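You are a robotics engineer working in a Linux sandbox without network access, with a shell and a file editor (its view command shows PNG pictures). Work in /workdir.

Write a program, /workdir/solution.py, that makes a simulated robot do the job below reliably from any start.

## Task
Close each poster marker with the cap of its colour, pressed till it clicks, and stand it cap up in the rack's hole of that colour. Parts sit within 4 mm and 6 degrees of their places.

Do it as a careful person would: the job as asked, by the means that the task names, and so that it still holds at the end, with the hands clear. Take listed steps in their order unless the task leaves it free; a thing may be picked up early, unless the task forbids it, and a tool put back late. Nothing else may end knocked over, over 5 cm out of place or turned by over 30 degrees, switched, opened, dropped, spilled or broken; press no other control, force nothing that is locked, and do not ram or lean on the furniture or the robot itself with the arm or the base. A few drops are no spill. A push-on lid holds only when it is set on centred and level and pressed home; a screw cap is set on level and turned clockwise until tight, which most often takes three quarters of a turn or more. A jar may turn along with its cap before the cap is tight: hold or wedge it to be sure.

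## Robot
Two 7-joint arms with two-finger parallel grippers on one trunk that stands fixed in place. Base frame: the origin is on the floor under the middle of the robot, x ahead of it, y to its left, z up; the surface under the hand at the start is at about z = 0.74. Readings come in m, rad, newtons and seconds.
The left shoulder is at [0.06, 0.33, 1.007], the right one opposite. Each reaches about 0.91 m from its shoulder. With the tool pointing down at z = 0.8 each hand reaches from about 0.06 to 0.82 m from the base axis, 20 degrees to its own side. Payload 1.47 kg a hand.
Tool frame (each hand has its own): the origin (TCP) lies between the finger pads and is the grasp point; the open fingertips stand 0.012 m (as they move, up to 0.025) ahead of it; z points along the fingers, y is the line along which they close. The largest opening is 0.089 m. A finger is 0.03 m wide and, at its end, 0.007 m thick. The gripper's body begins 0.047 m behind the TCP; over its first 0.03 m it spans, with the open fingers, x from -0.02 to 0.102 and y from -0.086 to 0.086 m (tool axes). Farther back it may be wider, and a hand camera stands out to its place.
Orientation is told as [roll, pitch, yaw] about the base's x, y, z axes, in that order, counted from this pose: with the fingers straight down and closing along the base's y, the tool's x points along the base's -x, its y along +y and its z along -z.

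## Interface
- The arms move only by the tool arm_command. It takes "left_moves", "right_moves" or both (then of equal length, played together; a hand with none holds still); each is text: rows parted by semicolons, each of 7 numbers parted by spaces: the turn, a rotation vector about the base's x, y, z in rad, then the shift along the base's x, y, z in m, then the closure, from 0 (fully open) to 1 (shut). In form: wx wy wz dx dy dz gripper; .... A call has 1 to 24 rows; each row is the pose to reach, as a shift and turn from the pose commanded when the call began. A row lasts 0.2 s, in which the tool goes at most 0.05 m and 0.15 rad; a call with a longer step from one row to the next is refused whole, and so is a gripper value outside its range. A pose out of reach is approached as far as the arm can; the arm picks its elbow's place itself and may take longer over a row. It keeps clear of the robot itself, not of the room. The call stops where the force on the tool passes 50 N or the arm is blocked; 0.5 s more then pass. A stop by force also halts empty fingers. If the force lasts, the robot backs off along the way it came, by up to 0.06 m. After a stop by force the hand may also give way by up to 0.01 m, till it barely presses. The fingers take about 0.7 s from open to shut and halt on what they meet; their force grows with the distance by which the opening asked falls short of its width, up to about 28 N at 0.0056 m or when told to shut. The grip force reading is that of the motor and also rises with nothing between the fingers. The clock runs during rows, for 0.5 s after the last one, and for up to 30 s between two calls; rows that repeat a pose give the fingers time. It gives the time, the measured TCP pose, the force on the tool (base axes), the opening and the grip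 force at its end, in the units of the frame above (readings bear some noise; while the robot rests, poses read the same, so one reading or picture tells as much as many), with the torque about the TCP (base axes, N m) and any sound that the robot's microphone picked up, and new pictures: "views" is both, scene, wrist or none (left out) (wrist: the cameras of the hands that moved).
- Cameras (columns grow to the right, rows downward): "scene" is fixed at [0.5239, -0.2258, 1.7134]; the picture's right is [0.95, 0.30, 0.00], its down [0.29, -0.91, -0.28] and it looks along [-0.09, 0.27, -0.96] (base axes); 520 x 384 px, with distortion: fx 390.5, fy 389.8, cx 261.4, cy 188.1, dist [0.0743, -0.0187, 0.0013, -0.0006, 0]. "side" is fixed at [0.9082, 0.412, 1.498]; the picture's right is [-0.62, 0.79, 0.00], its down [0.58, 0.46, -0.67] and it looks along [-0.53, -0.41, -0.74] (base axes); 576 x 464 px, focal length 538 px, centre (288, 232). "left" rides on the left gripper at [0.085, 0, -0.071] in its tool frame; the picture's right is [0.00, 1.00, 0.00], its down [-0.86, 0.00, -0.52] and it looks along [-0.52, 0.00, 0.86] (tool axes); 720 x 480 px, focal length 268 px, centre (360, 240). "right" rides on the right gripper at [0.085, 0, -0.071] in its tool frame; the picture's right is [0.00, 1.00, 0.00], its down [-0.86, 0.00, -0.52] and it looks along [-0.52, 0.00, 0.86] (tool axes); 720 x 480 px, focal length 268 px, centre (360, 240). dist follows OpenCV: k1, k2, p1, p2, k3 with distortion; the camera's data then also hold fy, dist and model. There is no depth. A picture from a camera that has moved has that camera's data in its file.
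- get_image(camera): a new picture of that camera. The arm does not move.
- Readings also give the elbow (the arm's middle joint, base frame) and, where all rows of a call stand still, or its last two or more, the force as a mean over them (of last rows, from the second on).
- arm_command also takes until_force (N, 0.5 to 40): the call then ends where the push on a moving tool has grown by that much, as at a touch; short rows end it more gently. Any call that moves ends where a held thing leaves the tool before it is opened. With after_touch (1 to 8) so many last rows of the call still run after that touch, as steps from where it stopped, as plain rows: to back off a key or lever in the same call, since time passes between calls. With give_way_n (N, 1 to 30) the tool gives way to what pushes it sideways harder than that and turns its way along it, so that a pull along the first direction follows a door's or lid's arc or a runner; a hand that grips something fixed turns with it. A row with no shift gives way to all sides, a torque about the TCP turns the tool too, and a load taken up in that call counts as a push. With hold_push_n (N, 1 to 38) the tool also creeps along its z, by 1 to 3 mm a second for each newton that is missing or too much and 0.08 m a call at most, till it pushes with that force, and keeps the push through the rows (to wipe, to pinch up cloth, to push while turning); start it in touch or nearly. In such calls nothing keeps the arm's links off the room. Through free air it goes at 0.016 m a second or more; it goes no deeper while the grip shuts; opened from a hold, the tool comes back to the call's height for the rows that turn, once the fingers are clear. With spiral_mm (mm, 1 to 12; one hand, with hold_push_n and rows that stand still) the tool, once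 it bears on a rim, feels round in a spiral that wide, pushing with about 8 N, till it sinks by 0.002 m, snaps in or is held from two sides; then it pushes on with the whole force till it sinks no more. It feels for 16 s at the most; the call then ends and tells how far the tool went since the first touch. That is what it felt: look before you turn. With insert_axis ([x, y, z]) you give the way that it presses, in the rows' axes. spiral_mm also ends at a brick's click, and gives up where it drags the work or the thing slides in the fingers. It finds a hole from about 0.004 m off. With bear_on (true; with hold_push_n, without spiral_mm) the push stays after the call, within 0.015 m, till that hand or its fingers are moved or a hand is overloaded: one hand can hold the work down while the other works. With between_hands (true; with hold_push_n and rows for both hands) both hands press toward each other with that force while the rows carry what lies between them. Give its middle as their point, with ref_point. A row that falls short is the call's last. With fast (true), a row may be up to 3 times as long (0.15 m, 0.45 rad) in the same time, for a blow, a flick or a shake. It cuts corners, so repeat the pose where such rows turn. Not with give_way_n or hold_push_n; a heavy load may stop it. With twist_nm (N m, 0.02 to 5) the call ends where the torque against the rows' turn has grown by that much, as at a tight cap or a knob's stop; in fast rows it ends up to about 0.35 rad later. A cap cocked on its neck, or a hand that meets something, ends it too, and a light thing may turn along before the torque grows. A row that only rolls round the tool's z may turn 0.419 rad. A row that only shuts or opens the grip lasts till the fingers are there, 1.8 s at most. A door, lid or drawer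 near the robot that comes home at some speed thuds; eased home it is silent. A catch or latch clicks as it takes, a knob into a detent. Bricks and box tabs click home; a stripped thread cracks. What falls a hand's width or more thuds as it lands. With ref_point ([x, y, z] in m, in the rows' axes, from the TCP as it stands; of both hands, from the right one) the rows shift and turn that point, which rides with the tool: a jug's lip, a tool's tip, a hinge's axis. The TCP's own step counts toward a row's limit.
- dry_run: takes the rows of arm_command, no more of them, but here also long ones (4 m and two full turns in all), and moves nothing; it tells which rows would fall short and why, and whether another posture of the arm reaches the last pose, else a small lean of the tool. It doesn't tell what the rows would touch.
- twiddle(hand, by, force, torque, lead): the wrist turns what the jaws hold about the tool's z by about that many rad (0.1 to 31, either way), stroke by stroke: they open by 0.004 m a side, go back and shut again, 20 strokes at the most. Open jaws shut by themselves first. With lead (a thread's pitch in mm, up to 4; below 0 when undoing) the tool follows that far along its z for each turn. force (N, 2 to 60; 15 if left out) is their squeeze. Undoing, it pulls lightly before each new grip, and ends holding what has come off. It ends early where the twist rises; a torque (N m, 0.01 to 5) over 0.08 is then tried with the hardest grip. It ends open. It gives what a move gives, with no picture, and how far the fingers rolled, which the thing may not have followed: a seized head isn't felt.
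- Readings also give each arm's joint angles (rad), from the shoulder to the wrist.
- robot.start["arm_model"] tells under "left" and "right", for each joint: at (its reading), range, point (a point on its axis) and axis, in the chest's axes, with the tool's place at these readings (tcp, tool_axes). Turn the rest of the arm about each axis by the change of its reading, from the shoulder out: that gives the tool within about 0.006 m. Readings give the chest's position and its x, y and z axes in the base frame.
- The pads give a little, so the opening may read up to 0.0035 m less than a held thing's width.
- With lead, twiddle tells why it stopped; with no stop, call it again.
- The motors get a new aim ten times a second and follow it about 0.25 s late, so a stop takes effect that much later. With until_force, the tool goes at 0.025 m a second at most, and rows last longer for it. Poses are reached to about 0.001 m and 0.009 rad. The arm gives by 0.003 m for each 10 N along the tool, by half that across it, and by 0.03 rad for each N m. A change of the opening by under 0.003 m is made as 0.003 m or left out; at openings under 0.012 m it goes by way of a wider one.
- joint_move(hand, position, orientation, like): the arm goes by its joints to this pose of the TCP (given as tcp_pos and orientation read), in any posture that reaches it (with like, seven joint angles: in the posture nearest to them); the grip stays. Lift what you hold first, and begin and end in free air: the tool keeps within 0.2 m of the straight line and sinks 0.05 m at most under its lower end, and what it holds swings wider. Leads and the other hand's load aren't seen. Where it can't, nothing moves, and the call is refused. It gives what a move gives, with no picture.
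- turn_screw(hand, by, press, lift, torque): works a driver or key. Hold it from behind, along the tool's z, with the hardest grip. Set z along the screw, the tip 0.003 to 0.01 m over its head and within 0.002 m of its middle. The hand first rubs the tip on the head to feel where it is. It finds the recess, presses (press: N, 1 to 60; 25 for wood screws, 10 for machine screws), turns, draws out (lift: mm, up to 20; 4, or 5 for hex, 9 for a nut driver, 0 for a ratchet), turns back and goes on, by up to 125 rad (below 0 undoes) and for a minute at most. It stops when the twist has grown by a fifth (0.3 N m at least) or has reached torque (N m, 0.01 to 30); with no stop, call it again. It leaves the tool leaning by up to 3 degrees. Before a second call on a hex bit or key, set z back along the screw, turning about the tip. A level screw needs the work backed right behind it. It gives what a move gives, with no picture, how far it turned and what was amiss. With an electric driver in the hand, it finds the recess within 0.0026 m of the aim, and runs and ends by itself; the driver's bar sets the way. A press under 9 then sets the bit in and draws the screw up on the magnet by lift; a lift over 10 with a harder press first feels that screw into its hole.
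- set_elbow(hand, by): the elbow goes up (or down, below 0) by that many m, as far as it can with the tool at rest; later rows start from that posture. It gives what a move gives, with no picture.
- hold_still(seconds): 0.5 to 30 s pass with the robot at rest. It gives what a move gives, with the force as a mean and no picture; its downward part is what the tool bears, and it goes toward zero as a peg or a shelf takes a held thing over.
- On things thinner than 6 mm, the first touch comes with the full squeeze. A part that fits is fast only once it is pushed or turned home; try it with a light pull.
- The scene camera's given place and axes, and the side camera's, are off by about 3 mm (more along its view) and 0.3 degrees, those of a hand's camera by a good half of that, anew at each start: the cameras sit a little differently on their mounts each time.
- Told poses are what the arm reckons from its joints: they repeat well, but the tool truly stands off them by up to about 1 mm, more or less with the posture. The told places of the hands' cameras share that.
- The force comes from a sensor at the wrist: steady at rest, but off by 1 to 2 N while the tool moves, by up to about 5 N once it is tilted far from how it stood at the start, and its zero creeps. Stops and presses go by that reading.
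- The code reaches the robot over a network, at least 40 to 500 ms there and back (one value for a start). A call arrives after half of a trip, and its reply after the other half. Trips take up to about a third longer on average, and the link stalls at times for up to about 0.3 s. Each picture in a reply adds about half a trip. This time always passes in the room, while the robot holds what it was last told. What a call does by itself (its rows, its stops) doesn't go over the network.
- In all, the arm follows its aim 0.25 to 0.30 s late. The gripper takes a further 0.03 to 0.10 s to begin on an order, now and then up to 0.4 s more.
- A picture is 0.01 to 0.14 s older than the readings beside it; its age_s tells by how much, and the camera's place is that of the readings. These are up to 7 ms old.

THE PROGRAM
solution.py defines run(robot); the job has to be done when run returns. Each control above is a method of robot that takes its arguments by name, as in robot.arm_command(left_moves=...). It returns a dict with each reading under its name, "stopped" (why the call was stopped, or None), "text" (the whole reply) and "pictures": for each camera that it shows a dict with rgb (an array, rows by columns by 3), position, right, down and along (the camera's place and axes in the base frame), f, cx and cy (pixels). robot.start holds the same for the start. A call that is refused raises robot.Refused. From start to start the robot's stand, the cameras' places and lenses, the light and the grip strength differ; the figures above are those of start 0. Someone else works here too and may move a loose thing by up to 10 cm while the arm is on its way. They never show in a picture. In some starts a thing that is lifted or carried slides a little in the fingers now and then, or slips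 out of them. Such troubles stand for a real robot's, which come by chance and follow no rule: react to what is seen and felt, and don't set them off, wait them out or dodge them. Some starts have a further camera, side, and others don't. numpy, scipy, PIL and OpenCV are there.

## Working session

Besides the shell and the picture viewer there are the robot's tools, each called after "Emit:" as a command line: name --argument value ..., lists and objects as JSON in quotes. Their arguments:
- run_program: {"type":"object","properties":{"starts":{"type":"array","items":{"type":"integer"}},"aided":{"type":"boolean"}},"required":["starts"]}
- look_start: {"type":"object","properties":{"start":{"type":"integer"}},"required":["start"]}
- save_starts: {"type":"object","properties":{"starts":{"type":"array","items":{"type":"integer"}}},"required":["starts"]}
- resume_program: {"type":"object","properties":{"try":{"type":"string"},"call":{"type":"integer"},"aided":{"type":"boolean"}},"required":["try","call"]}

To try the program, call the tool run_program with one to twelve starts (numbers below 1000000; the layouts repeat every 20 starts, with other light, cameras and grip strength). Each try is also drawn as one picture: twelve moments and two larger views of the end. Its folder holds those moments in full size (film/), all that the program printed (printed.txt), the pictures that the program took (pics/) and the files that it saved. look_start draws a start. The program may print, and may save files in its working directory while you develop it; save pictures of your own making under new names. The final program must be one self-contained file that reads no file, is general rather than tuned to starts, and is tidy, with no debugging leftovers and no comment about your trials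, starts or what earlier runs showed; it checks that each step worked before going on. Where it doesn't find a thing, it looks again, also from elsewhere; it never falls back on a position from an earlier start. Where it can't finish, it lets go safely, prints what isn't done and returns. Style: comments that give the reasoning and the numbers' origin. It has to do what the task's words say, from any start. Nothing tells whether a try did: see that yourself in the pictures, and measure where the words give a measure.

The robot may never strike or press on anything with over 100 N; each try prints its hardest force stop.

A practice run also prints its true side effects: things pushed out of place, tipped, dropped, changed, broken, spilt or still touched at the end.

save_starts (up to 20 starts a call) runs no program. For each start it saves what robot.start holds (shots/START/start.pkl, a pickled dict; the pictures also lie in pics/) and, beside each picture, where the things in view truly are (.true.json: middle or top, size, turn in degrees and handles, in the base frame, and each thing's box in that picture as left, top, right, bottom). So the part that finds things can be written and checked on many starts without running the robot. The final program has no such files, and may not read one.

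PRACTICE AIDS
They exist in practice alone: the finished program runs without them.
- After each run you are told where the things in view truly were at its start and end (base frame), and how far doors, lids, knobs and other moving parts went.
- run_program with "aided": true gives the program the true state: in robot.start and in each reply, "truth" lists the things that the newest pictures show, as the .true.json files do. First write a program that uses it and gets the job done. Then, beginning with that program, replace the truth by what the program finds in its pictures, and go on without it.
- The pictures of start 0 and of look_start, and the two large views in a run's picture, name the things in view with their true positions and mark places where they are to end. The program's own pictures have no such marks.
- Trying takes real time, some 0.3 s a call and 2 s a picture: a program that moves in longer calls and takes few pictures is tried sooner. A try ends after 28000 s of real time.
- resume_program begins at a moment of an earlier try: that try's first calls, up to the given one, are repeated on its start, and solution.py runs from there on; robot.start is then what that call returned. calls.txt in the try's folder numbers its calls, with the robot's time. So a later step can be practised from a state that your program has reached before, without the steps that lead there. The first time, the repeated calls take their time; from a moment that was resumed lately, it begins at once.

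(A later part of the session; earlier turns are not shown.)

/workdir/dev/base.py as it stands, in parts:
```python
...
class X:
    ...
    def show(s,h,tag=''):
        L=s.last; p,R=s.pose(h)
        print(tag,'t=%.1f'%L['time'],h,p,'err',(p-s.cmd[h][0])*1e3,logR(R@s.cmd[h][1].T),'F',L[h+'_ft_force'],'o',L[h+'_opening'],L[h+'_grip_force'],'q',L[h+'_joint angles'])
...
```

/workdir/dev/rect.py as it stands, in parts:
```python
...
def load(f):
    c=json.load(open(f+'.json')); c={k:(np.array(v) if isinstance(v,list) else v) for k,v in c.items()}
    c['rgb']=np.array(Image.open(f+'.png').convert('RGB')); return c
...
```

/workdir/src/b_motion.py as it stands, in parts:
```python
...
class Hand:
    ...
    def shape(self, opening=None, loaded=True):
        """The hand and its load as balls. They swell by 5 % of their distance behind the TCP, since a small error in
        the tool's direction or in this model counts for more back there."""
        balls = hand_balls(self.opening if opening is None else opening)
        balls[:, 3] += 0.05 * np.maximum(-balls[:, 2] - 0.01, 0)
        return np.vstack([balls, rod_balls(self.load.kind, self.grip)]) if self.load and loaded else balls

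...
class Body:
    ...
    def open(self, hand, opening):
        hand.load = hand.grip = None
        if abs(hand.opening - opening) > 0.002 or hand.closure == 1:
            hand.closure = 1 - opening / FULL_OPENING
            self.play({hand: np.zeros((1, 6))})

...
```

```bash
cd /workdir && cat src/d_job.py
```

```text
# ------------------------------------------------------------------------------------------------------------- the job

def lying_grip(s, degrees):
    """A grip on a lying rod: the fingers' lowest corner comes 6.5 mm under its axis, just short of the board."""
    angle = degrees * DEG
    return grip_of(s, 0.025 - (0.0065 - 0.015 * abs(np.cos(angle))) / abs(np.sin(angle)), angle)


def cap_grip(degrees):
    """A grip on a cap from its closed end. Some 10 mm at the mouth stay free, for the cameras to see."""
    return grip_of(0.010 + 0.005 * abs(np.sin(degrees * DEG)), 0.025, degrees * DEG)


# Grips, each with a cost that says how much less it is liked. A marker is held near its middle, with the camera on
# the nib's side. Grips of negative angle let the tool lean back over the rack, which lengthens the arm's reach.
BARREL_GRIPS = [(lying_grip(s, angle), 15 * abs(s - 0.055) + 0.015 * abs(angle - 90))
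                for s in (0.045, 0.055, 0.070) for angle in (60, 75, 90, 105, 120)]
CAP_GRIPS = ([(cap_grip(angle), max(0.025 * angle, -0.003 * angle)) for angle in (30, 15, 0, -15, -25, -35)]
             + [(lying_grip(0.023, angle), 0.01 * (90 + angle)) for angle in (-90, -75, -60)])
CLOSED_GRIPS = BARREL_GRIPS + [(lying_grip(s, angle), 0.3) for s in (0.030, 0.050) for angle in (-60, -90, -120)]
STANDING_GRIPS = [(cap_grip(angle).slid(-SHOULDER), 0.003 * abs(angle)) for angle in (-20, -35, -50, -62)]
TURNING_GRIPS = [(grip_of(0.018, 0.020, -120 * DEG), 0.0)]      # takes a cap that stands mouth up, to lay it down
FINGERTIPS = [(grip_of(SHOULDER + CAP_L, 0.025, 0.0), 0.0)]     # the shut fingers' ends on top of the cap

TOUCH = 4.0           # N; the force reading is off by 1 to 2 N while the tool moves
PASSING = 0.034       # opening in a hand-over: 8 mm of play on each side of the cap
RELEASE = 0.027       # opening in the rack, where the next cap stands 29 mm from the fingers' middle

Plan = namedtuple("Plan", "cost posture p R grip opening")


class Job:
    def __init__(self, robot):
        self.bench = Bench()
        self.body = Body(robot, self.bench)
        self.eyes = Eyes(self.body, self.bench)
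        self.hands, self.parts = self.body.hands, self.bench.parts
        self.failures = dict.fromkeys(COLOURS, 0)

    def cheapest(self, cost):
        """The index of the least cost. After failures chance has a say, so that the same way isn't tried for ever."""
        doubt = 0.08 * max(self.failures[self.colour] - 1, 0)
        return int(np.argmin(cost + self.body.random.uniform(0, doubt, len(cost))))

    def holders(self, part):
        """The hands that hold a part, the one nearer to the butt first."""
        return sorted((hand for hand in self.hands if hand.load is part), key=self.held_at)

    @staticmethod
    def held_at(hand):
        """How far from the butt the hand holds its part."""
        return (np.array([0.0, 0.0, 0.018]) - hand.grip.base) @ hand.grip.axis

    # ---- picking up and laying down

    def plan_pick(self, hand, part, grips):
        closings = around(part.rod.axis, np.arange(0, 360, 15) * DEG)
        closings = closings[np.abs(closings[:, 2]) < 0.1]     # level, or one finger would meet the board first
        p, R = (np.concatenate(x) for x in zip(*(tool_for(grip, part.rod, closings) for grip, _ in grips)))
        which = np.repeat(np.arange(len(grips)), len(closings))
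        stations = [(p, R), (p + 0.06 * UP, R), (p - 0.03 * R[:, :, 2], R), (p - 0.07 * R[:, :, 2], R)]
        floor = min(self.bench.floor, part.rod.at(part.length / 2)[2] - part.radius) - 0.004
        plans = []
        for opening, dislike in ((0.042, 0.0), (0.027, 0.3)):
            cost, Q = self.body.rate(hand, stations, hand.shape(opening, loaded=False), part, floor)
            cost += dislike + np.array([penalty for _, penalty in grips])[which]
            i = self.cheapest(cost)
            plans.append(Plan(cost[i], Q[i], p[i], R[i], grips[which[i]][0], opening))
        return min(plans, key=lambda plan: plan.cost)

    def pick(self, hand, part, grips):
        """Hover over the part, look at it, and take it. If it is not where it was, the hand follows it."""
        body, looked = self.body, False
        for _ in range(5):
            if part.rod is None:
                raise Trouble(f"the {part} is no longer where it was")
            plan = self.plan_pick(hand, part, grips)
            if not np.isfinite(plan.cost):
                raise Trouble(f"the {hand.name} hand can't get at the {part}")
            body.open(hand, plan.opening)
            hover = plan.p - 0.07 * plan.R[:, 2]
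            if looked and np.linalg.norm(hover - hand.p) < 0.025 and np.linalg.norm(turn_between(hand.R, plan.R)) < 0.4:
                break
            body.travel(hand, plan.posture)
            self.eyes.update([self.eyes.look(hand)], part)
            looked = True
        else:
            raise Trouble(f"the place of the {part} doesn't settle")

        # A lying part is held low, so there the fingers feel for the board; beside a standing one they touch nothing.
        inward, lying = plan.R[:, 2], abs(part.rod.axis[2]) < 0.5
        body.glide(hand, plan.p - 0.035 * inward, plan.R)
        touched = body.glide(hand, plan.p + (0.006 if lying else 0.0) * inward, touch=TOUCH)
        short = (plan.p - hand.p) @ inward
        if touched:
            body.back_off(hand, 0.003)
        if short < 0.005:
            body.shut(hand)
        rod, part.rod = part.rod, None
        if short >= 0.005 or abs(hand.opening - 2 * part.radius) > 0.0045:
            felt = "met something" if short >= 0.005 else f"shut to {hand.opening * 1000:.0f} mm"
            body.open(hand, plan.opening)
            body.back_off(hand, 0.07)
            part.rod = rod
            self.eyes.update([self.eyes.look(hand)], part)
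            raise Trouble(f"the fingers {felt} at the {part}")
        hand.load, hand.grip = part, plan.grip
        body.glide(hand, hand.p + 0.06 * UP)

    def lay_down(self, hand):
        """Lay the held part on a free spot of the board that both hands can reach."""
        body, part, random, count = self.body, hand.load, self.body.random, 600
        spots = self.bench.middle + np.c_[random.uniform(-0.09, 0.03, count), random.uniform(-0.25, 0.25, count),
                                          np.zeros(count)]
        # Where the grip doesn't allow the part to lie flat, its lower end is set on the board.
        slope = random.choice([0, 0, 0, 20, 40, 60], count) * DEG
        heading = random.uniform(0, 2 * np.pi, count)
        axis = level(heading) * np.cos(slope)[:, None] + UP * np.sin(slope)[:, None]
        rods = Rod(spots + UP * (part.radius + 0.006) - level(heading) * part.length / 2, axis)
        p, R = tool_for(hand.grip, rods, level(heading + random.choice([-0.5, 0.5], count) * np.pi))
        stations = [(p, R), (p - 0.06 * R[:, :, 2], R), (p + 0.06 * UP, R)]
        cost, Q = body.rate(hand, stations, hand.shape(PASSING), floor=self.bench.floor - 0.002)
        around_it = self.bench.gap(placed(rod_balls(part.kind, hand.grip), p, R), floor=0)
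        cost += 3 * slope + 30 * np.maximum(0.03 - around_it, 0) + 3 * np.abs(spots[:, 1] - self.bench.middle[1])
        i = self.cheapest(cost)
        if not np.isfinite(cost[i]):
            raise Trouble(f"no free spot for the {part}")
        body.travel(hand, Q[i])
        body.glide(hand, p[i] + 0.015 * UP, R[i])
        if body.glide(hand, p[i] - 0.012 * UP, touch=TOUCH):
            body.glide(hand, hand.p + 0.002 * UP)
        rod = hand.rod
        body.open(hand, PASSING)
        body.back_off(hand, 0.06)
        part.rod = rod
        self.eyes.update([self.eyes.look(hand)], part)

    def fetch(self, marker, cap):
        """Get the marker into one hand and the cap into the other; returns the two hands in that order."""
        def cap_grips(hand):
            # A grip on the cap from which the marker can later be stood saves a hand-over.
            return [(grip, penalty + min(self.plan_stand(hand, grip.slid(-SHOULDER)).cost, 0.4))
                    for grip, penalty in CAP_GRIPS]

        def cost(hand, part, grips):
            if hand.load or self.holders(part):
                return 0.0 if hand.load is part else np.inf
            return self.plan_pick(hand, part, grips).cost

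        for _ in range(3):
            self.eyes.find([marker, cap])
            steps = [[(hand, marker, BARREL_GRIPS), (hand.other, cap, cap_grips(hand.other))] for hand in self.hands]
            costs = np.array([[cost(*step) for step in pair] for pair in steps])
            # Arms that reach across each other have to take turns.
            apart = np.diff([(self.holders(part)[0].p if part.rod is None else part.rod.base)[1] for part in (cap, marker)])
            best = (costs.sum(axis=1) + [hand.side * apart[0] < 0 for hand in self.hands]).argmin()
            if np.isfinite(costs[best].sum()):
                # The hand that is nearer to the middle goes first, which clears the way for the other.
                for hand, part, grips in sorted(steps[best], key=lambda step: abs(step[0].p[1] - self.bench.middle[1])):
                    if not hand.load:
                        self.eyes.find([part])
                        self.pick(hand, part, grips)
                return steps[best][0][0], steps[best][1][0]
            # Both parts lie where only one hand reaches, or the cap stands mouth up: lay a part down anew.
            if not any(hand.load for hand in self.hands):
                part = cap if np.isinf(costs[:, 1]).sum() >= np.isinf(costs[:, 0]).sum() else marker
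                grips = CAP_GRIPS + TURNING_GRIPS if part is cap else CLOSED_GRIPS
                self.pick(min(self.hands, key=lambda hand: self.plan_pick(hand, part, grips).cost), part, grips)
            self.lay_down(next(hand for hand in self.hands if hand.load))
        raise Trouble(f"the {marker} and its cap can't be taken one in each hand")

    # ---- the two hands together

    def bring_together(self, holder, second, grips, to_press):
        """Carry the holder's marker to where the second hand can reach it with one of these grips, and set that hand
        ready. For a press the marker is set on the board, nib up, and the hand waits beyond the nib: the board then
        bears a force that would make the marker slide in the fingers. Else the hand waits drawn back."""
        body, random, count, rolls = self.body, self.body.random, 100, 12
        # Steeper than 62 degrees, the butt needs a friction of only 0.5 to stay where it is on the board.
        slope = random.uniform(62 if to_press else 0, 82, (count, 1)) * DEG
        axis = level(random.normal(90 * second.side, 45, count) * DEG) * np.cos(slope) + UP * np.sin(slope)
        base = self.bench.middle + random.uniform([-0.10, -0.09, 0.004], [0.04, 0.09, 0.004], (count, 3))
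        if not to_press:
            base += random.uniform(0.12, 0.17, (count, 1)) * UP - SHOULDER * axis * [0.5, 0.5, 1]
        closing = around(axis, random.uniform(0, 2 * np.pi, count))
        may_stay = holder.rod.axis[2] > 0.85 and holder.rod.base[2] < self.bench.floor + 0.008
        if may_stay:
            base[0], axis[0], closing[0] = holder.rod.base, holder.rod.axis, holder.R[:, 1]
        rods = Rod(np.repeat(base, rolls, axis=0), np.repeat(axis, rolls, axis=0))
        spin = rods.axis * np.tile(np.arange(rolls) * 2 * np.pi / rolls, count)[:, None]
        closing = apply(turn(spin), np.repeat(closing, rolls, axis=0))

        def rate(hand, grip, shape, begin):
            p, R = tool_for(grip, rods, closing)
            back = p - 0.06 * R[:, :, 2]
            stations = [(p, R), (back, R), (back if begin is None else p + begin, R)]
            cost, Q = body.rate(hand, stations, shape, floor=self.bench.floor - 0.005)
            sight = unit(across(p + apply(R, CAMERA) - rods.base, rods.axis)).reshape(count, rolls, 3)
            return cost.reshape(count, rolls), sight, Q, stations

        hand_shape = holder.shape(PASSING, loaded=False)
        held_shape = np.vstack([hand_shape, rod_balls("closed", holder.grip)])
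        cost, sight, Q, stations = rate(holder, holder.grip, held_shape, 0.025 * UP * to_press)
        if may_stay:
            cost[0, 0], Q[0] = -0.5, holder.q
        options = []
        for grip, penalty in grips:
            cost2, sight2, Q2, stations2 = rate(second, grip, hand_shape, 0.05 * rods.axis if to_press else None)
            # Each camera is blind to depth, so they should look at the marker from sides that are at right angles.
            total = cost[:, :, None] + cost2[:, None, :] + penalty + 1.5 * (sight @ np.swapaxes(sight2, 1, 2)) ** 2
            options += [(total[n, i, j], n * rolls + i, n * rolls + j, grip, Q2, stations2)
                        for n, i, j in np.argwhere(total < 4)]
        for _, i, j, grip, Q2, stations2 in sorted(options, key=lambda option: option[0])[:1500]:
            p, R = stations[0][0][i], stations[0][1][i]
            one = np.vstack([placed(held_shape, p, R), holder.whole(Q[i], hand_shape)[0, len(hand_shape):]])
            two = np.vstack([placed(hand_shape, p[j], R[j]) for p, R in stations2] + [*second.whole(Q2[j], hand_shape)])
            if ball_gap(one, two) > 0.004:
                break
        else:
            raise Trouble(f"no place where both hands can reach the {holder.load}")
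        if not (may_stay and i == 0):
            body.travel(holder, Q[i])
            if to_press and not body.glide(holder, p - 0.015 * UP, R, touch=TOUCH):
                body.glide(holder, p + 0.025 * UP)
                self.eyes.measure_held([self.eyes.look(holder)])
                raise Trouble(f"the {holder.load} didn't meet the board")
        body.travel(second, Q2[j], shoo=False)
        return grip

    def put_cap_on(self, holder, capper):
        """Line the cap up with the nib by sight and slide it on till it rests on the marker's neck."""
        body = self.body
        self.bring_together(holder, capper, [(capper.grip.slid(-SHOULDER), 0.0)], to_press=True)
        for _ in range(8):
            self.eyes.measure_held([self.eyes.look(hand) for hand in self.hands])
            marker, cap = holder.rod, capper.rod
            aim = marker.at(MARKER_L + 0.005)
            p, R = tool_for(capper.grip, Rod(aim, marker.axis), capper.R[:, 1])
            tilt, miss = np.linalg.norm(swing(cap.axis, marker.axis)), across(aim - cap.base, marker.axis)
            if tilt > 15 * DEG or np.linalg.norm(miss) > 0.015:
                raise Trouble(f"the {holder.load} or its cap has shifted in the fingers")
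            # The neck is a cone, which takes up what is left of 0.8 mm and 2.5 degrees.
            if tilt > 2.5 * DEG or np.linalg.norm(miss) > 0.0008 or np.linalg.norm(aim - cap.base) > 0.004:
                body.glide(capper, p, R)
                continue
            unloaded = capper.force
            touched = body.glide(capper, p - marker.axis * (MARKER_L - SHOULDER + 0.010), R, touch=TOUCH)
            if body.clicked or touched and (capper.rod.base - holder.rod.base) @ marker.axis < SHOULDER + 0.007:
                colour = holder.load.colour
                del self.parts[colour, "marker"], self.parts[colour, "cap"]
                holder.load = capper.load = self.parts[colour, "closed"] = Part(colour, "closed")
                capper.grip = capper.grip.slid(-SHOULDER)
                return unloaded
            body.glide(capper, p + 0.005 * marker.axis)
        body.glide(capper, capper.p + 0.03 * holder.rod.axis)
        raise Trouble(f"the {capper.load} doesn't go on")

    def press(self, pusher, unloaded):
        """Press the cap on with a force that grows till it clicks, the grip slips or 42 N are reached; then ease off.

        The arm is a spring. Measured: a tool gives 0.4 mm/N along its fingers, and 0.87 mm/N and 0.0025 rad/N across
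        them. Each step forestalls that bending, undoes what is left of it, and yields to any force from the side."""
        body, part, axis = self.body, pusher.other.load, pusher.other.rod.axis
        p, R = pusher.p, pusher.R
        lever = np.cross(axis, R[:, 2])

        def lean(more):
            shift = 0.0005 * across(pusher.force - unloaded, axis) - axis * more * (0.0004 + 0.00047 * lever @ lever)
            bend = np.clip(turn_between(pusher.R, R) + 0.0025 * more * lever, -0.08, 0.08)
            return body.play({pusher: [np.r_[bend, shift]] * 2})["stopped"]

        def push():
            return (pusher.force - unloaded) @ axis

        for _ in range(24):
            if body.clicked or (p - pusher.p) @ axis > 0.008 or push() > 42 or lean(3.0):
                break
        for _ in range(6):
            if push() > 2.5:
                lean(-min(push(), 14))
        part.fast = body.clicked

    def press_with_fingertips(self, holder):
        """For a cap that takes more force than a grip on its smooth side can pass on."""
        body, pusher, part = self.body, holder.other, holder.load
        if pusher.load:
            self.let_go(pusher)
        body.shut(pusher)
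        grip = self.bring_together(holder, pusher, FINGERTIPS, to_press=True)
        self.eyes.measure_held([self.eyes.look(hand) for hand in self.hands])
        axis = holder.rod.axis
        p, R = tool_for(grip, holder.rod, pusher.R[:, 1])
        body.glide(pusher, p + 0.012 * axis, R)
        unloaded = pusher.force
        if body.glide(pusher, p - 0.008 * axis, touch=TOUCH):
            self.press(pusher, unloaded)
        body.glide(pusher, p + 0.04 * axis)
        if not part.fast:
            raise Trouble(f"the {part.colour} cap didn't click")

    def let_go(self, hand):
        self.body.open(hand, PASSING)
        self.body.back_off(hand, 0.06)

    def hand_over(self, holder, grips):
        body, taker, part = self.body, holder.other, holder.load
        body.open(taker, PASSING)
        grip = self.bring_together(holder, taker, grips, to_press=False)
        self.eyes.measure_held([self.eyes.look(hand) for hand in self.hands])
        p, R = tool_for(grip, holder.rod, taker.R[:, 1])
        if np.linalg.norm(p - 0.06 * R[:, 2] - taker.p) > 0.03:
            raise Trouble(f"the {part} has shifted in the fingers")
        body.glide(taker, p - 0.035 * R[:, 2], R)
        if not body.glide(taker, p, touch=TOUCH):
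            body.shut(taker)
        if abs(taker.opening - 2 * part.radius) > 0.0045:
            self.let_go(taker)
            raise Trouble(f"the {taker.name} hand missed the {part}")
        taker.load, taker.grip = part, grip
        self.let_go(holder)

    # ---- standing the closed marker in the rack

    def plan_stand(self, hand, grip):
        """The marker comes from the hand's side, its butt 20 mm over the rack, and so passes between those that stand."""
        heading = np.arange(-180, 180, 10) * DEG
        mouth = self.bench.mouth(self.colour)

        def station(back, height):
            return tool_for(grip, Rod(mouth - back * self.bench.rack[1][:, 0] + height * UP, UP), level(heading))

        p, R = station(0, -HOLE_DEPTH)
        hand_alone = hand.shape(RELEASE, loaded=False)
        stations = [(p, R), (p - 0.05 * R[:, :, 2], R), station(0, -0.015), station(0, 0.01), station(0.025, 0.015),
                    station(0.05, 0.02)]
        cost, Q = self.body.rate(hand, stations, hand_alone)
        # The camera has to be well to the side to see the butt, and best in front, where no marker hides the hole.
        aside = across(apply(R, CAMERA - grip.base), UP)
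        cost += 0.3 * (1 + unit(aside) @ self.bench.rack[1][:, 0]) + np.where(dot(aside, aside) < 0.07 ** 2, np.inf, 0)
        i = self.cheapest(cost)
        return Plan(cost[i], Q[i], *(x[i] for x in stations[-1]), grip, RELEASE)

    def grip_for_standing(self, part):
        """Returns the hand that can stand the marker as it holds it; passes the marker on till there is one."""
        def standing_grips(hand):
            rated = [(grip, penalty + self.plan_stand(hand, grip).cost) for grip, penalty in STANDING_GRIPS]
            return sorted((pair for pair in rated if pair[1] < 2.5), key=lambda pair: pair[1])[:2]

        for _ in range(6):
            holders = self.holders(part)
            if not holders:
                self.eyes.find([part])
                hand = min(self.hands, key=lambda hand: self.plan_pick(hand, part, CLOSED_GRIPS).cost
                           + (0 if standing_grips(hand.other) else 10))
                self.pick(hand, part, CLOSED_GRIPS)
                continue
            top = holders[-1]
            by_cap = self.held_at(top) > 0.09
            if by_cap:
                better = standing_grips(top)
                if self.plan_stand(top, top.grip).cost < (better[0][1] + 0.6 if better else 2.5):
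                    if len(holders) == 2:
                        self.let_go(holders[0])
                    return top
            if len(holders) == 2:
                self.let_go(top)
            elif by_cap:
                self.hand_over(top, [(lying_grip(0.050, 90), 0.0)])
            elif standing_grips(top.other):
                self.hand_over(top, standing_grips(top.other))
            else:
                self.lay_down(top)
        raise Trouble(f"no hand can stand the {part}")

    def stand(self, hand):
        body, part = self.body, hand.load

        def look():
            view = self.eyes.look(hand)
            self.eyes.measure_rack([view])
            self.eyes.measure_held([view])

        looked = False
        for _ in range(4):
            plan = self.plan_stand(hand, hand.grip)
            if not np.isfinite(plan.cost):
                raise Trouble(f"the {hand.name} hand can't reach the {part.colour} hole")
            if looked and np.linalg.norm(plan.p - hand.p) < 0.025 and np.linalg.norm(turn_between(hand.R, plan.R)) < 0.4:
                break
            body.travel(hand, plan.posture)
            look()
            looked = True
        else:
            raise Trouble("the place of the rack doesn't settle")

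        for _ in range(8):
            mouth = self.bench.mouth(part.colour)
            p, R = tool_for(hand.grip, Rod(mouth + 0.008 * UP, UP), plan.R[:, 1])
            # The hole's chamfer takes up 1.7 mm.
            if np.linalg.norm(across(mouth - hand.rod.base, UP)) > 0.001 or hand.rod.axis[2] < np.cos(2 * DEG):
                body.glide(hand, p, R)
                look()
                continue
            body.glide(hand, p - (HOLE_DEPTH + 0.014) * UP, R, touch=TOUCH)
            self.note("inserted", (mouth - hand.rod.base), hand.force)
            if mouth[2] - hand.rod.base[2] > HOLE_DEPTH - 0.012:
                break
            body.glide(hand, p)
            look()
        else:
            raise Trouble(f"the {part} doesn't go into its hole")
        body.glide(hand, hand.p + 0.001 * UP)
        body.open(hand, RELEASE)
        part.rod, part.racked = Rod(mouth - HOLE_DEPTH * UP, UP), True
        body.back_off(hand, 0.05)
        self.eyes.check_racked([self.eyes.look(hand)], [part])
        if not part.racked:
            raise Trouble(f"the {part} isn't standing in its hole")

    # ---- the whole

    def finish(self, colour):
        """Take one colour from whatever state it is in to the end."""
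        self.colour = colour
        for hand in self.hands:
            if hand.load and hand.load.colour != colour:
                if hand.other.load is hand.load:
                    self.let_go(self.holders(hand.load)[-1])
                if hand.load:
                    self.lay_down(hand)
        if (colour, "closed") not in self.parts:
            holder, capper = self.fetch(self.parts[colour, "marker"], self.parts[colour, "cap"])
            self.body.clicked = False
            self.press(capper, self.put_cap_on(holder, capper))
        part = self.parts[colour, "closed"]
        if not part.fast:
            self.press_with_fingertips(self.holders(part)[0])
        self.stand(self.grip_for_standing(part))

    def sort_out_loose_caps(self):
        """A cap that hasn't clicked stays on only while the marker is held nib up; else they are two parts again."""
        for (colour, kind), part in list(self.parts.items()):
            if kind == "closed" and not part.fast:
                holders = self.holders(part)
                part.fast = self.body.clicked and colour == self.colour
                if not part.fast and not (holders and self.held_at(holders[0]) < 0.09):
                    del self.parts[colour, kind]
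                    self.parts.update({(colour, kind): Part(colour, kind) for kind in ("marker", "cap")})
                    for hand in holders:
                        hand.load, hand.grip = self.parts[colour, "cap"], hand.grip.slid(SHOULDER)

    def to_do(self):
        return [colour for colour in COLOURS
                if not ((colour, "closed") in self.parts and self.parts[colour, "closed"].racked)]

    def next_colour(self):
        """What is in hand is finished first. Else the holes are filled from the middle between the arms outward, as
        the hands come from the sides; a colour that keeps failing waits till the others have made room."""
        def rank(colour):
            in_hand = any(hand.load and hand.load.colour == colour for hand in self.hands)
            return self.failures[colour] // 4, not in_hand, abs(self.bench.mouth(colour)[1])
        return min((colour for colour in self.to_do() if self.failures[colour] < 12), key=rank, default=None)

    def run(self):
        self.eyes.survey()
        while colour := self.next_colour():
            try:
                self.finish(colour)
            except (Trouble, self.body.robot.Refused) as trouble:
                print(f"{colour}: {trouble}")
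                self.failures[colour] += 1
                self.sort_out_loose_caps()
        for hand in self.hands:
            self.body.stand_by(hand, far=True)
        print("Not done:", self.to_do())

    def note(self, *what):
        pass


def run(robot):
    Job(robot).run()
```

```bash
cd /workdir && cat dev/stub.py dev/logger.py dev/build.sh dev/fake.py dev/mont.py dev/rect.py; ls runs; ls shots/0 shots/0/pics; du -sh runs
```

```text
class View:
    def __init__(s,pic,name): s.pic=pic; s.name=name
class Eyes:
    def __init__(s,body,bench): s.body=body; s.bench=bench
    def look(s,hand):
        r=s.body.robot.get_image(camera=hand.name); return View(r['pictures'][hand.name],hand.name)
    def T(s,part): return TRUTH[part.colour+' poster marker'+(' cap' if part.kind=='cap' else '')]
    def place(s,part):
        t=s.T(part); c=np.array(t['centre'])
        if part.kind=='cap':
            ax=UP if t['tilt']<30 else -UP if t['tilt']>150 else level((t['yaw']-90)*DEG); part.rod=Rod(c-ax*CAP_L/2,ax)
        else:
            ax=level((t['yaw']-90)*DEG)*(-1 if part.colour in('purple','black') else 1)
            if part.kind=='closed': ax=unit(np.array(TRUTH[part.colour+' poster marker cap']['centre'])-c)
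            part.rod=Rod(c-ax*0.064,ax)
    def survey(s):
        n=next(k for k in TRUTH if k in _T0); sh=np.array(TRUTH[n]['centre'])-_T0[n]['centre']
        for k,t in _T0.items(): TRUTH.setdefault(k,dict(t,centre=list(np.array(t['centre'])+sh)))
        s.bench.order=['black','purple','blue','green','yellow','orange','red']; s.measure_rack([])
        s.bench.middle=s.bench.rack[0]+[-0.11,0,-0.046]
        for p in s.bench.parts.values(): s.place(p)
    def measure_rack(s,views):
        t=TRUTH['marker rack']; R=turn(UP*(t['yaw']+90)*DEG); s.bench.rack=(np.array(t['centre'])+R@[0.0062,0,0.023],R)
    def update(s,views,part):
        for p in s.bench.parts.values():
            if not p.racked and not any(h.load is p for h in s.body.hands): s.place(p)
    def find(s,parts):
        if any(p.rod is None and not any(h.load is p for h in s.body.hands) for p in parts):
            s.body.robot.hold_still(seconds=1); s.body.robot.get_image(camera='scene'); [s.look(h) for h in s.body.hands]; s.update([],None)
    def measure_held(s,views):
        for h in s.body.hands:
            if h.load:
                t=s.T(h.load); c=np.array(t['centre']); ax=h.rod.axis
                if h.load.kind=='closed':
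                    d=np.array(TRUTH[h.load.colour+' poster marker cap']['centre'])-c
                    if unit(d)@ax<np.cos(3*DEG): ax=unit(d)
                new=Rod(c-ax*(CAP_L/2 if h.load.kind=='cap' else 0.064),ax).seen_from(h.p,h.R)
                if np.linalg.norm(new.base-h.grip.base)>0.0009: h.grip=new
    def check_racked(s,views,parts): pass
_T0={'red poster marker': {'name': 'red poster marker', 'centre': [0.544, -0.269, 0.757], 'yaw': 90.0, 'tilt': 90}, 'orange poster marker': {'name': 'orange poster marker', 'centre': [0.544, 0.206, 0.757], 'yaw': 90.0, 'tilt': 90}, 'yellow poster marker': {'name': 'yellow poster marker', 'centre': [0.544, -0.169, 0.757], 'yaw': 90.0, 'tilt': 90}, 'green poster marker': {'name': 'green poster marker', 'centre': [0.544, 0.298, 0.757], 'yaw': 90.0, 'tilt': 90}, 'blue poster marker': {'name': 'blue poster marker', 'centre': [0.544, 0.16, 0.757], 'yaw': 90.0, 'tilt': 90}, 'purple poster marker': {'name': 'purple poster marker', 'centre': [0.526, -0.219, 0.757], 'yaw': 90.0, 'tilt': 90}, 'black poster marker': {'name': 'black poster marker', 'centre': [0.526, 0.252, 0.757], 'yaw': 90.0, 'tilt': 90}, 'red poster marker cap': {'name': 'red poster marker cap', 'centre': [0.49, 0.036, 0.766], 'yaw': 90.0, 'tilt': 0}, 'orange poster marker cap': {'name': 'orange poster marker cap', 'centre': [0.545, -0.072, 0.766], 'yaw': 90.0, 'tilt': 0}, 'yellow poster marker cap': {'name': 'yellow poster marker cap', 'centre': [0.545, 0.072, 0.766], 'yaw': 90.0, 'tilt': 0}, 'green poster marker cap': {'name': 'green poster marker cap', 'centre': [0.49, -0.036, 0.766], 'yaw': 90.0, 'tilt': 0}, 'blue poster marker cap': {'name': 'blue poster marker cap', 'centre': [0.49, -0.108, 0.766], 'yaw': 90.0, 'tilt': 0}, 'purple poster marker cap': {'name':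 'purple poster marker cap', 'centre': [0.49, 0.108, 0.766], 'yaw': 90.0, 'tilt': 0}, 'black poster marker cap': {'name': 'black poster marker cap', 'centre': [0.545, 0.0, 0.766], 'yaw': 90.0, 'tilt': 0}, 'marker work board': {'name': 'marker work board', 'centre': [0.59, 0.0, 0.746], 'yaw': -90.0, 'tilt': 0}, 'marker rack': {'name': 'marker rack', 'centre': [0.678, 0.0, 0.772], 'yaw': -90.0, 'tilt': 0}}

# ======== development only: logging
import pickle as _pk, time as _tm, traceback as _tb, copy as _cp
np.set_printoptions(precision=3,suppress=True,linewidth=220)
TRUTH={}; _F=open('notes.txt','w'); _S={'job':None,'t':0,'n':0,'log':[],'tag':[],'last':None}
def _P(*a): print('%6.1f #%d'%(_S['t'],_S['n']),*a,file=_F,flush=True)
def _rod(r): return None if r is None else (r.base.copy(),r.axis.copy())
class _Spy:
    def __init__(s,r):
        s.r=r; s.start=r.start; s.Refused=r.Refused; s.take(r.start,'start',{})
    def take(s,rep,name,kw):
        _S['t']=rep.get('time',_S['t']); job=_S['job']
        held={h.load.colour for h in job.hands if h.load} if job else set()
        for t in rep.get('truth',[]):
            o=TRUTH.get(t['name'])
            if o and t['name'].split()[0] not in held and np.abs(np.array(o['centre'])-t['centre']).max()>0.0035: _P('   MOVED',t['name'],o['centre'],'->',t['centre'],t['yaw'],t['tilt'])
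            TRUTH[t['name']]=t
        if 'left_tcp_pos' in rep: _S['last']={k:v for k,v in rep.items() if k not in('pictures','truth','arm_model')}
        if rep.get('heard') or (rep.get('stopped') and 'as much as was asked' not in rep['stopped']): _P('   ',name,'heard',rep.get('heard'),'stopped',rep.get('stopped'))
        if 'out of reach' in rep.get('text',''): _P('   OUT OF REACH')
        for c,pic in (rep.get('pictures') or {}).items():
            e=dict(n=_S['n'],camera=c,tag='/'.join(_S['tag']),pic={k:v for k,v in pic.items() if k!='rgb'},png=cv2.imencode('.png',pic['rgb'])[1],truth=_cp.deepcopy(TRUTH),reading=_S['last'])
            if job:
                e['held']={h.name:(h.load.colour,h.load.kind,_rod(h.grip)) for h in job.hands if h.load}
                e['parts']={k:(_rod(p.rod),p.racked) for k,p in job.parts.items()}; e['rack']=job.bench.rack; e['colour']=getattr(job,'colour',None); e['floor']=job.bench.floor
            _S['log'].append(e)
    def __getattr__(s,name):
        def f(**kw):
            try: rep=getattr(s.r,name)(**kw)
            except s.Refused as e:
                _P('   REFUSED',name,e,[h.q for h in _S['job'].hands],np.array(kw.get('like',0))); raise
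            _S['n']+=1; s.take(rep,name,kw); return rep
        return f
def _wrap(cls,name,after=None):
    f=getattr(cls,name,None)
    if f is None: return
    def g(self,*a,**k):
        _S['tag'].append(name); w=_tm.process_time()
        _P(' '*len(_S['tag'])+name,*[getattr(x,'name',None) or str(x) for x in a if isinstance(x,(Hand,Part,str))])
        try:
            r=f(self,*a,**k)
            if after: after(self,r,*a)
            return r
        except Trouble as e:
            if len(_S['tag'])==1: _P('TROUBLE',e)
            raise
        finally: _S['tag'].pop()
    setattr(cls,name,g)
def _gr(h): return 'at %.1f ang %.0f'%(Job.held_at(h)*1e3,np.degrees(np.arctan2(h.grip.axis[0],-h.grip.axis[2])))
_wrap(Job,'pick',lambda s,r,h,*a:_P('      picked',_gr(h),'open',h.opening,'q',h.q))
_wrap(Job,'bring_together',lambda s,r,h,*a:_P('      together',h.rod.at(SHOULDER),h.rod.axis,h.q,h.other.q))
for _n in 'finish lay_down put_cap_on press press_with_fingertips hand_over stand'.split(): _wrap(Job,_n)
_wrap(Body,'stand_by')
_play=Body.play
def _play2(self,rows,**o):
    r=_play(self,rows,**o)
    if _S['tag'] and _S['tag'][-1]=='press':
        c=list(rows)[0]; h=c.other; a=h.rod.axis; _P('        F %.1f lat %.1f hold %.1f %.1f'%(c.force@a,np.linalg.norm(across(c.force,a)),h.force@a,np.linalg.norm(across(h.force,a))),'pos %.1f %.1f'%(1e3*(c.p@a),1e3*(h.p@a)),'click' if self.clicked else '')
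    return r
Body.play=_play2
_glide=Body.glide
def _glide2(self,hand,p,*a,**k):
    try: return _glide(self,hand,p,*a,**k)
    except Trouble as e:
        if 'short' in str(e): _P('SHORT',hand.p-p,hand.q,_S['last']['text'][:200].replace('\n','|'))
        raise
Body.glide=_glide2
_route=Body.route
def _route2(self,hand,goal,n):
    r=_route(self,hand,goal,n)
    if r is None or len(r)>2: _P('        route',hand.name,n,None if r is None else len(r))
    return r
Body.route=_route2
Job.note=lambda s,*a:_P('      ',*a)
def run(robot):
    w=_tm.process_time(); spy=_Spy(robot); job=_S['job']=Job(spy)
    try: job.run()
    except Exception: _P(_tb.format_exc()); raise
    finally:
        _P('END cpu %.0f'%(_tm.process_time()-w),job.failures)
        _pk.dump(dict(log=_S['log'],start={k:v for k,v in robot.start.items() if k not in('pictures',)}),open('log.pkl','wb'))
cd /workdir
case $1 in
 stub) cat src/a_geometry.py src/b_motion.py dev/stub.py src/d_job.py dev/logger.py $2 > solution.py;;
 log) cat src/a_geometry.py src/b_motion.py src/c_vision.py src/d_job.py dev/logger.py $2 > solution.py;;
 final) cat src/a_geometry.py src/b_motion.py src/c_vision.py src/d_job.py > solution.py;;
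esac
python -m py_compile solution.py
"""kinematic fake robot: checks the planning logic without the simulator"""
import sys,pickle,os,json,time
os.makedirs('/tmp/fk',exist_ok=True); os.chdir('/tmp/fk')
exec(''.join(open('/workdir/'+f).read() for f in ('src/a_geometry.py','src/b_motion.py','dev/stub.py','src/d_job.py','dev/logger.py')))
n=int(sys.argv[1]); d=pickle.load(open(f'/workdir/shots/{n}/start.pkl','rb'))
import glob
tr={}
for f in glob.glob(f'/workdir/shots/{n}/**/*.true.json',recursive=True):
    j=json.load(open(f)); j=j if isinstance(j,list) else j.get('things',j)
    for t in j: tr[t['name']]=t
d['truth']=list(tr.values()); d['pictures']={}
class Fake:
    class Refused(Exception): pass
    def __init__(s):
        s.start=d; s.arms={h:Arm(d['arm_model'][h],np.array(d['chest position']),np.array(d['chest axes'])) for h in HANDS}
        s.q={h:np.array(d[h+'_joint angles']) for h in HANDS}; s.o={h:.089 for h in HANDS}; s.t=0
    def rep(s,**k):
        r=dict(time=s.t,stopped=None,text='',**{}); r.update(k)
        for h in HANDS:
            p,R,_,_=s.arms[h].forward(s.q[h][None]); r.update({h+'_tcp_pos':p[0],h+'_orientation':to_angles(R[0]),h+'_joint angles':s.q[h],h+'_ft_force':[0,0,0],h+'_opening':s.o[h]})
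        return r
    def joint_move(s,hand,position,orientation,like):
        s.t+=.85+1.2*np.abs(s.q[hand]-like).max(); s.q[hand]=np.array(like); return s.rep()
    def get_image(s,camera): return dict(pictures={camera:dict(rgb=np.zeros((2,2,3),np.uint8))})
    def hold_still(s,seconds): return s.rep()
    def arm_command(s,**k):
        st=None
        for h in HANDS:
            if h+'_moves' in k:
                rows=np.array([r.split() for r in k[h+'_moves'].split(';')],float); r=rows[-1].copy(); s.t+=.5+.2*len(rows)
                if 'until_force' in k and _S['tag'][-1]=='put_cap_on': r[3:6]*=(1-.006/np.linalg.norm(r[3:6])); st='as much as was asked'
                if 'until_force' in k and _S['tag'][-1]=='bring_together': r[3:6]*=(1-.015/np.linalg.norm(r[3:6])); st='as much as was asked'
                p,R,_,_=s.arms[h].forward(s.q[h][None]); Q,ok=s.arms[h].inverse(p+r[3:6],turn(r[:3])@R,s.q[h][None]); s.q[h]=Q[0]
                if not ok[0]: _P('IK FAIL')
                s.o[h]=.089*(1-r[6]) if r[6]<1 else .017
        return s.rep(stopped=st,heard='snap' if _S['tag'] and _S['tag'][-1]=='press' else None)
Eyes.measure_held=lambda s,v:None
run(Fake())
print(open('notes.txt').read())
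import sys
from PIL import Image
fs=sys.argv[2:]; ims=[Image.open(f) for f in fs]; n=2 if len(ims)<=4 else 3
w=max(i.width for i in ims); h=max(i.height for i in ims)
W=Image.new('RGB',(w*n,h*((len(ims)+n-1)//n)))
for i,m in enumerate(ims): W.paste(m,((i%n)*w,(i//n)*h))
W.save(sys.argv[1])
import json, numpy as np, cv2
from PIL import Image
def load(f):
    c=json.load(open(f+'.json')); c={k:(np.array(v) if isinstance(v,list) else v) for k,v in c.items()}
    c['rgb']=np.array(Image.open(f+'.png').convert('RGB')); return c
def proj(c,P):
    d=P-c['position']; z=d@c['along']
    return np.stack([c['cx']+c['f']*(d@c['right'])/z, c['cy']+c['f']*(d@c['down'])/z],-1)
def rect(c,o,u,v,ru,rv_,s=8000,grid=0.01):
    a=np.arange(ru[0],ru[1],1/s); b=np.arange(rv_[0],rv_[1],1/s)
    P=np.array(o)+a[None,:,None]*np.array(u)+b[:,None,None]*np.array(v)
    q=(proj(c,P)-0.5).astype(np.float32)
    im=cv2.remap(c['rgb'],q[...,0],q[...,1],cv2.INTER_CUBIC)
    for t in np.arange(np.ceil(ru[0]/grid)*grid,ru[1],grid):
        x=int((t-ru[0])*s); cv2.line(im,(x,0),(x,14),(255,255,0),1); cv2.putText(im,'%d'%round(t*1e3),(x+2,24),0,0.4,(255,255,0),1); im[::6,min(x,im.shape[1]-1)]=255
    for t in np.arange(np.ceil(rv_[0]/grid)*grid,rv_[1],grid):
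        y=int((t-rv_[0])*s); cv2.putText(im,'%d'%round(t*1e3),(2,y),0,0.4,(255,255,0),1); im[min(y,im.shape[0]-1),::6]=255
    return im
002_start0
003_start0
004_start0
005_start0
006_start0
007_start1
007_start2
007_start3
007_start4
007_start5
007_start6
007_start7
007_start8
008_start7
009_start0
010_start0
010_start1
011_start1
012_start2
012_start3
012_start4
012_start5
shots/0:
pics
start.pkl

shots/0/pics:
000_left.json
000_left.png
000_left.true.json
000_right.json
000_right.png
000_right.true.json
000_scene.json
000_scene.png
000_scene.true.json
000_side.json
000_side.png
000_side.true.json
683M	runs
```

```bash
cd /workdir && python3 - <<'E'
import pickle, numpy as np
d=pickle.load(open('runs/012_start2/log.pkl','rb'))
L=d['log']; print(len(L))
for e in L[:22]: print(e['n'],e['camera'],e['tag'],e['colour'],{k:(v[0] if v else None) for k,v in e['held'].items()} if isinstance(e['held'],dict) else e['held'])
e=L[2]
print({k:(v if k!='rgb' else None) for k,v in e['pic'].items()})
print(e['truth'][:3])
print(e['held']); print(e['rack']); print(list(e['parts'].items())[:2])
print(d['start'].keys())
for k,v in d['start']['pictures'].items(): print(k,{a:(b if a!='rgb' else b.shape) for a,b in v.items()})
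E
```

```text
83Traceback (most recent call last):
  File "<stdin>", line 4, in <module>
KeyError: 'colour'
```

```bash
cd /workdir && python3 - <<'E'
import pickle, numpy as np
np.set_printoptions(precision=4,suppress=True)
d=pickle.load(open('runs/012_start2/log.pkl','rb'))
L=d['log']; print(len(L))
for i,e in enumerate(L[:26]): print(i,e['n'],e['camera'],e['tag'],e.get('colour'),{k:v[:2] for k,v in e.get('held',{}).items()})
e=L[6]
print({k:(v if k!='rgb' else None) for k,v in e['pic'].items()})
print(list(e['truth'].items())[:2])
print(e['held']); print(e['rack']); print(list(e['parts'].items())[:2])
print(d['start'].keys())
for e in L[:4]: print(e['camera'],e['pic'])
E
```

```text
83
0 0 scene  None {}
1 0 right  None {}
2 0 left  None {}
3 0 side  None {}
4 3 right finish/pick black {}
5 11 left finish/pick black {'right': ('black', 'cap')}
6 28 left finish/put_cap_on black {'left': ('black', 'marker'), 'right': ('black', 'cap')}
7 29 right finish/put_cap_on black {'left': ('black', 'marker'), 'right': ('black', 'cap')}
8 31 left finish/put_cap_on black {'left': ('black', 'marker'), 'right': ('black', 'cap')}
9 32 right finish/put_cap_on black {'left': ('black', 'marker'), 'right': ('black', 'cap')}
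10 54 right finish/stand black {'right': ('black', 'closed')}
11 56 right finish/stand black {'right': ('black', 'closed')}
12 61 right finish/stand black {}
13 66 left finish/pick purple {}
14 73 right finish/pick purple {'left': ('purple', 'cap')}
15 86 left finish/put_cap_on purple {'left': ('purple', 'cap'), 'right': ('purple', 'marker')}
16 87 right finish/put_cap_on purple {'left': ('purple', 'cap'), 'right': ('purple', 'marker')}
17 89 left finish/put_cap_on purple {'left': ('purple', 'cap'), 'right': ('purple', 'marker')}
18 90 right finish/put_cap_on purple {'left': ('purple', 'cap'), 'right': ('purple', 'marker')}
19 92 left finish/put_cap_on purple {'left': ('purple', 'cap'), 'right': ('purple', 'marker')}
20 93 right finish/put_cap_on purple {'left': ('purple', 'cap'), 'right': ('purple', 'marker')}
21 113 left finish/stand purple {'left': ('purple', 'closed')}
22 115 left finish/stand purple {'left': ('purple', 'closed')}
23 117 left finish/stand purple {'left': ('purple', 'closed')}
24 122 left finish/stand purple {}
25 125 left finish/pick blue {}
{'position': array([0.6634, 0.1316, 0.9105]), 'right': array([-0.9711,  0.2044,  0.1238]), 'down': array([ 0.0748,  0.752 , -0.655 ]), 'along': array([-0.227 , -0.6268, -0.7454]), 'f': 268.3, 'cx': 360.0, 'cy': 240.0, 'age_s': 0.089}
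[('red poster marker', {'name': 'red poster marker', 'centre': [0.644, -0.169, 0.757], 'size': [0.016, 0.016, 0.128], 'yaw': 90.0, 'tilt': 90, 'foot_top_z': [0.748, 0.766]}), ('orange poster marker', {'name': 'orange poster marker', 'centre': [0.644, 0.306, 0.757], 'size': [0.016, 0.016, 0.128], 'yaw': 90.0, 'tilt': 90, 'foot_top_z': [0.748, 0.766]})]
{'left': ('black', 'marker', (array([-0.055 ,  0.    ,  0.0185]), array([ 1.,  0., -0.]))), 'right': ('black', 'cap', (array([0.0051, 0.    , 0.036 ]), array([-0.4226,  0.    , -0.9063])))}
(array([0.7842, 0.1   , 0.795 ]), array([[1., 0., 0.],
       [0., 1., 0.],
       [0., 0., 1.]]))
[(('red', 'marker'), ((array([ 0.58 , -0.169,  0.757]), array([1., 0., 0.])), False)), (('red', 'cap'), ((array([0.59 , 0.136, 0.749]), array([0., 0., 1.])), False))]
dict_keys(['stopped', 'text', 'time', 'left_tcp_pos', 'left_orientation', 'left_ft_force', 'left_moment', 'left_opening', 'left_grip_force', 'left_joint angles', 'left_elbow', 'right_tcp_pos', 'right_orientation', 'right_ft_force', 'right_moment', 'right_opening', 'right_grip_force', 'right_joint angles', 'right_elbow', 'chest position', 'chest axes', 'truth', 'arm_model'])
scene {'position': array([0.7245, 0.1592, 1.7479]), 'right': array([-0.141,  0.99 ,  0.   ]), 'down': array([ 0.9762,  0.139 , -0.1664]), 'along': array([-0.1647, -0.0235, -0.9861]), 'f': 464.4, 'cx': 261.4, 'cy': 188.1, 'fy': 463.5, 'dist': array([ 0.0743, -0.0187,  0.0013, -0.0006,  0.    ]), 'model': 'radial', 'age_s': 0.075}
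right {'position': array([ 0.4724, -0.0513,  1.1029]), 'right': array([0.0003, 1.    , 0.0011]), 'down': array([ 0.8555, -0.0009,  0.5179]), 'along': array([ 0.5179,  0.0008, -0.8555]), 'f': 268.3, 'cx': 360.0, 'cy': 240.0, 'age_s': 0.072}
left {'position': array([0.3286, 0.3892, 1.1096]), 'right': array([0.0001, 1.    , 0.0014]), 'down': array([ 0.8546, -0.0008,  0.5194]), 'along': array([ 0.5194,  0.0012, -0.8546]), 'f': 268.3, 'cx': 360.0, 'cy': 240.0, 'age_s': 0.075}
side {'position': array([ 0.7939, -0.5481,  1.9003]), 'right': array([0.9208, 0.39  , 0.    ]), 'down': array([ 0.3235, -0.764 , -0.5583]), 'along': array([-0.2177,  0.5141, -0.8296]), 'f': 637.4, 'cx': 288.0, 'cy': 232.0, 'age_s': 0.077}
```

```bash
cd /workdir && cat > dev/show.py <<'E'
"""python dev/show.py run idx... -> /tmp/m.png montage of logged pictures"""
import sys,pickle,cv2,numpy as np
d=pickle.load(open(f'/workdir/runs/{sys.argv[1]}/log.pkl','rb'))['log']
ims=[]
for i in map(int,sys.argv[2:]):
    im=cv2.imdecode(d[i]['png'],1); c=np.zeros((480,720,3),np.uint8); c[:im.shape[0],:im.shape[1]]=im
    cv2.putText(c,f"{i} {d[i]['camera']} {d[i]['tag']}",(5,15),0,0.5,(255,255,0),1); ims.append(c)
n=2
while len(ims)%n: ims.append(np.zeros_like(ims[0]))
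cv2.imwrite('/tmp/m.png',np.vstack([np.hstack(ims[i:i+n]) for i in range(0,len(ims),n)])[...,::-1])
E
python3 dev/show.py 012_start2 0 1 2 3 4 5; cp /tmp/m.png /tmp/m1.png; python3 dev/show.py 012_start2 6 7 8 10 11 12; cp /tmp/m.png /tmp/m2.png
```

```text
(no output)
```

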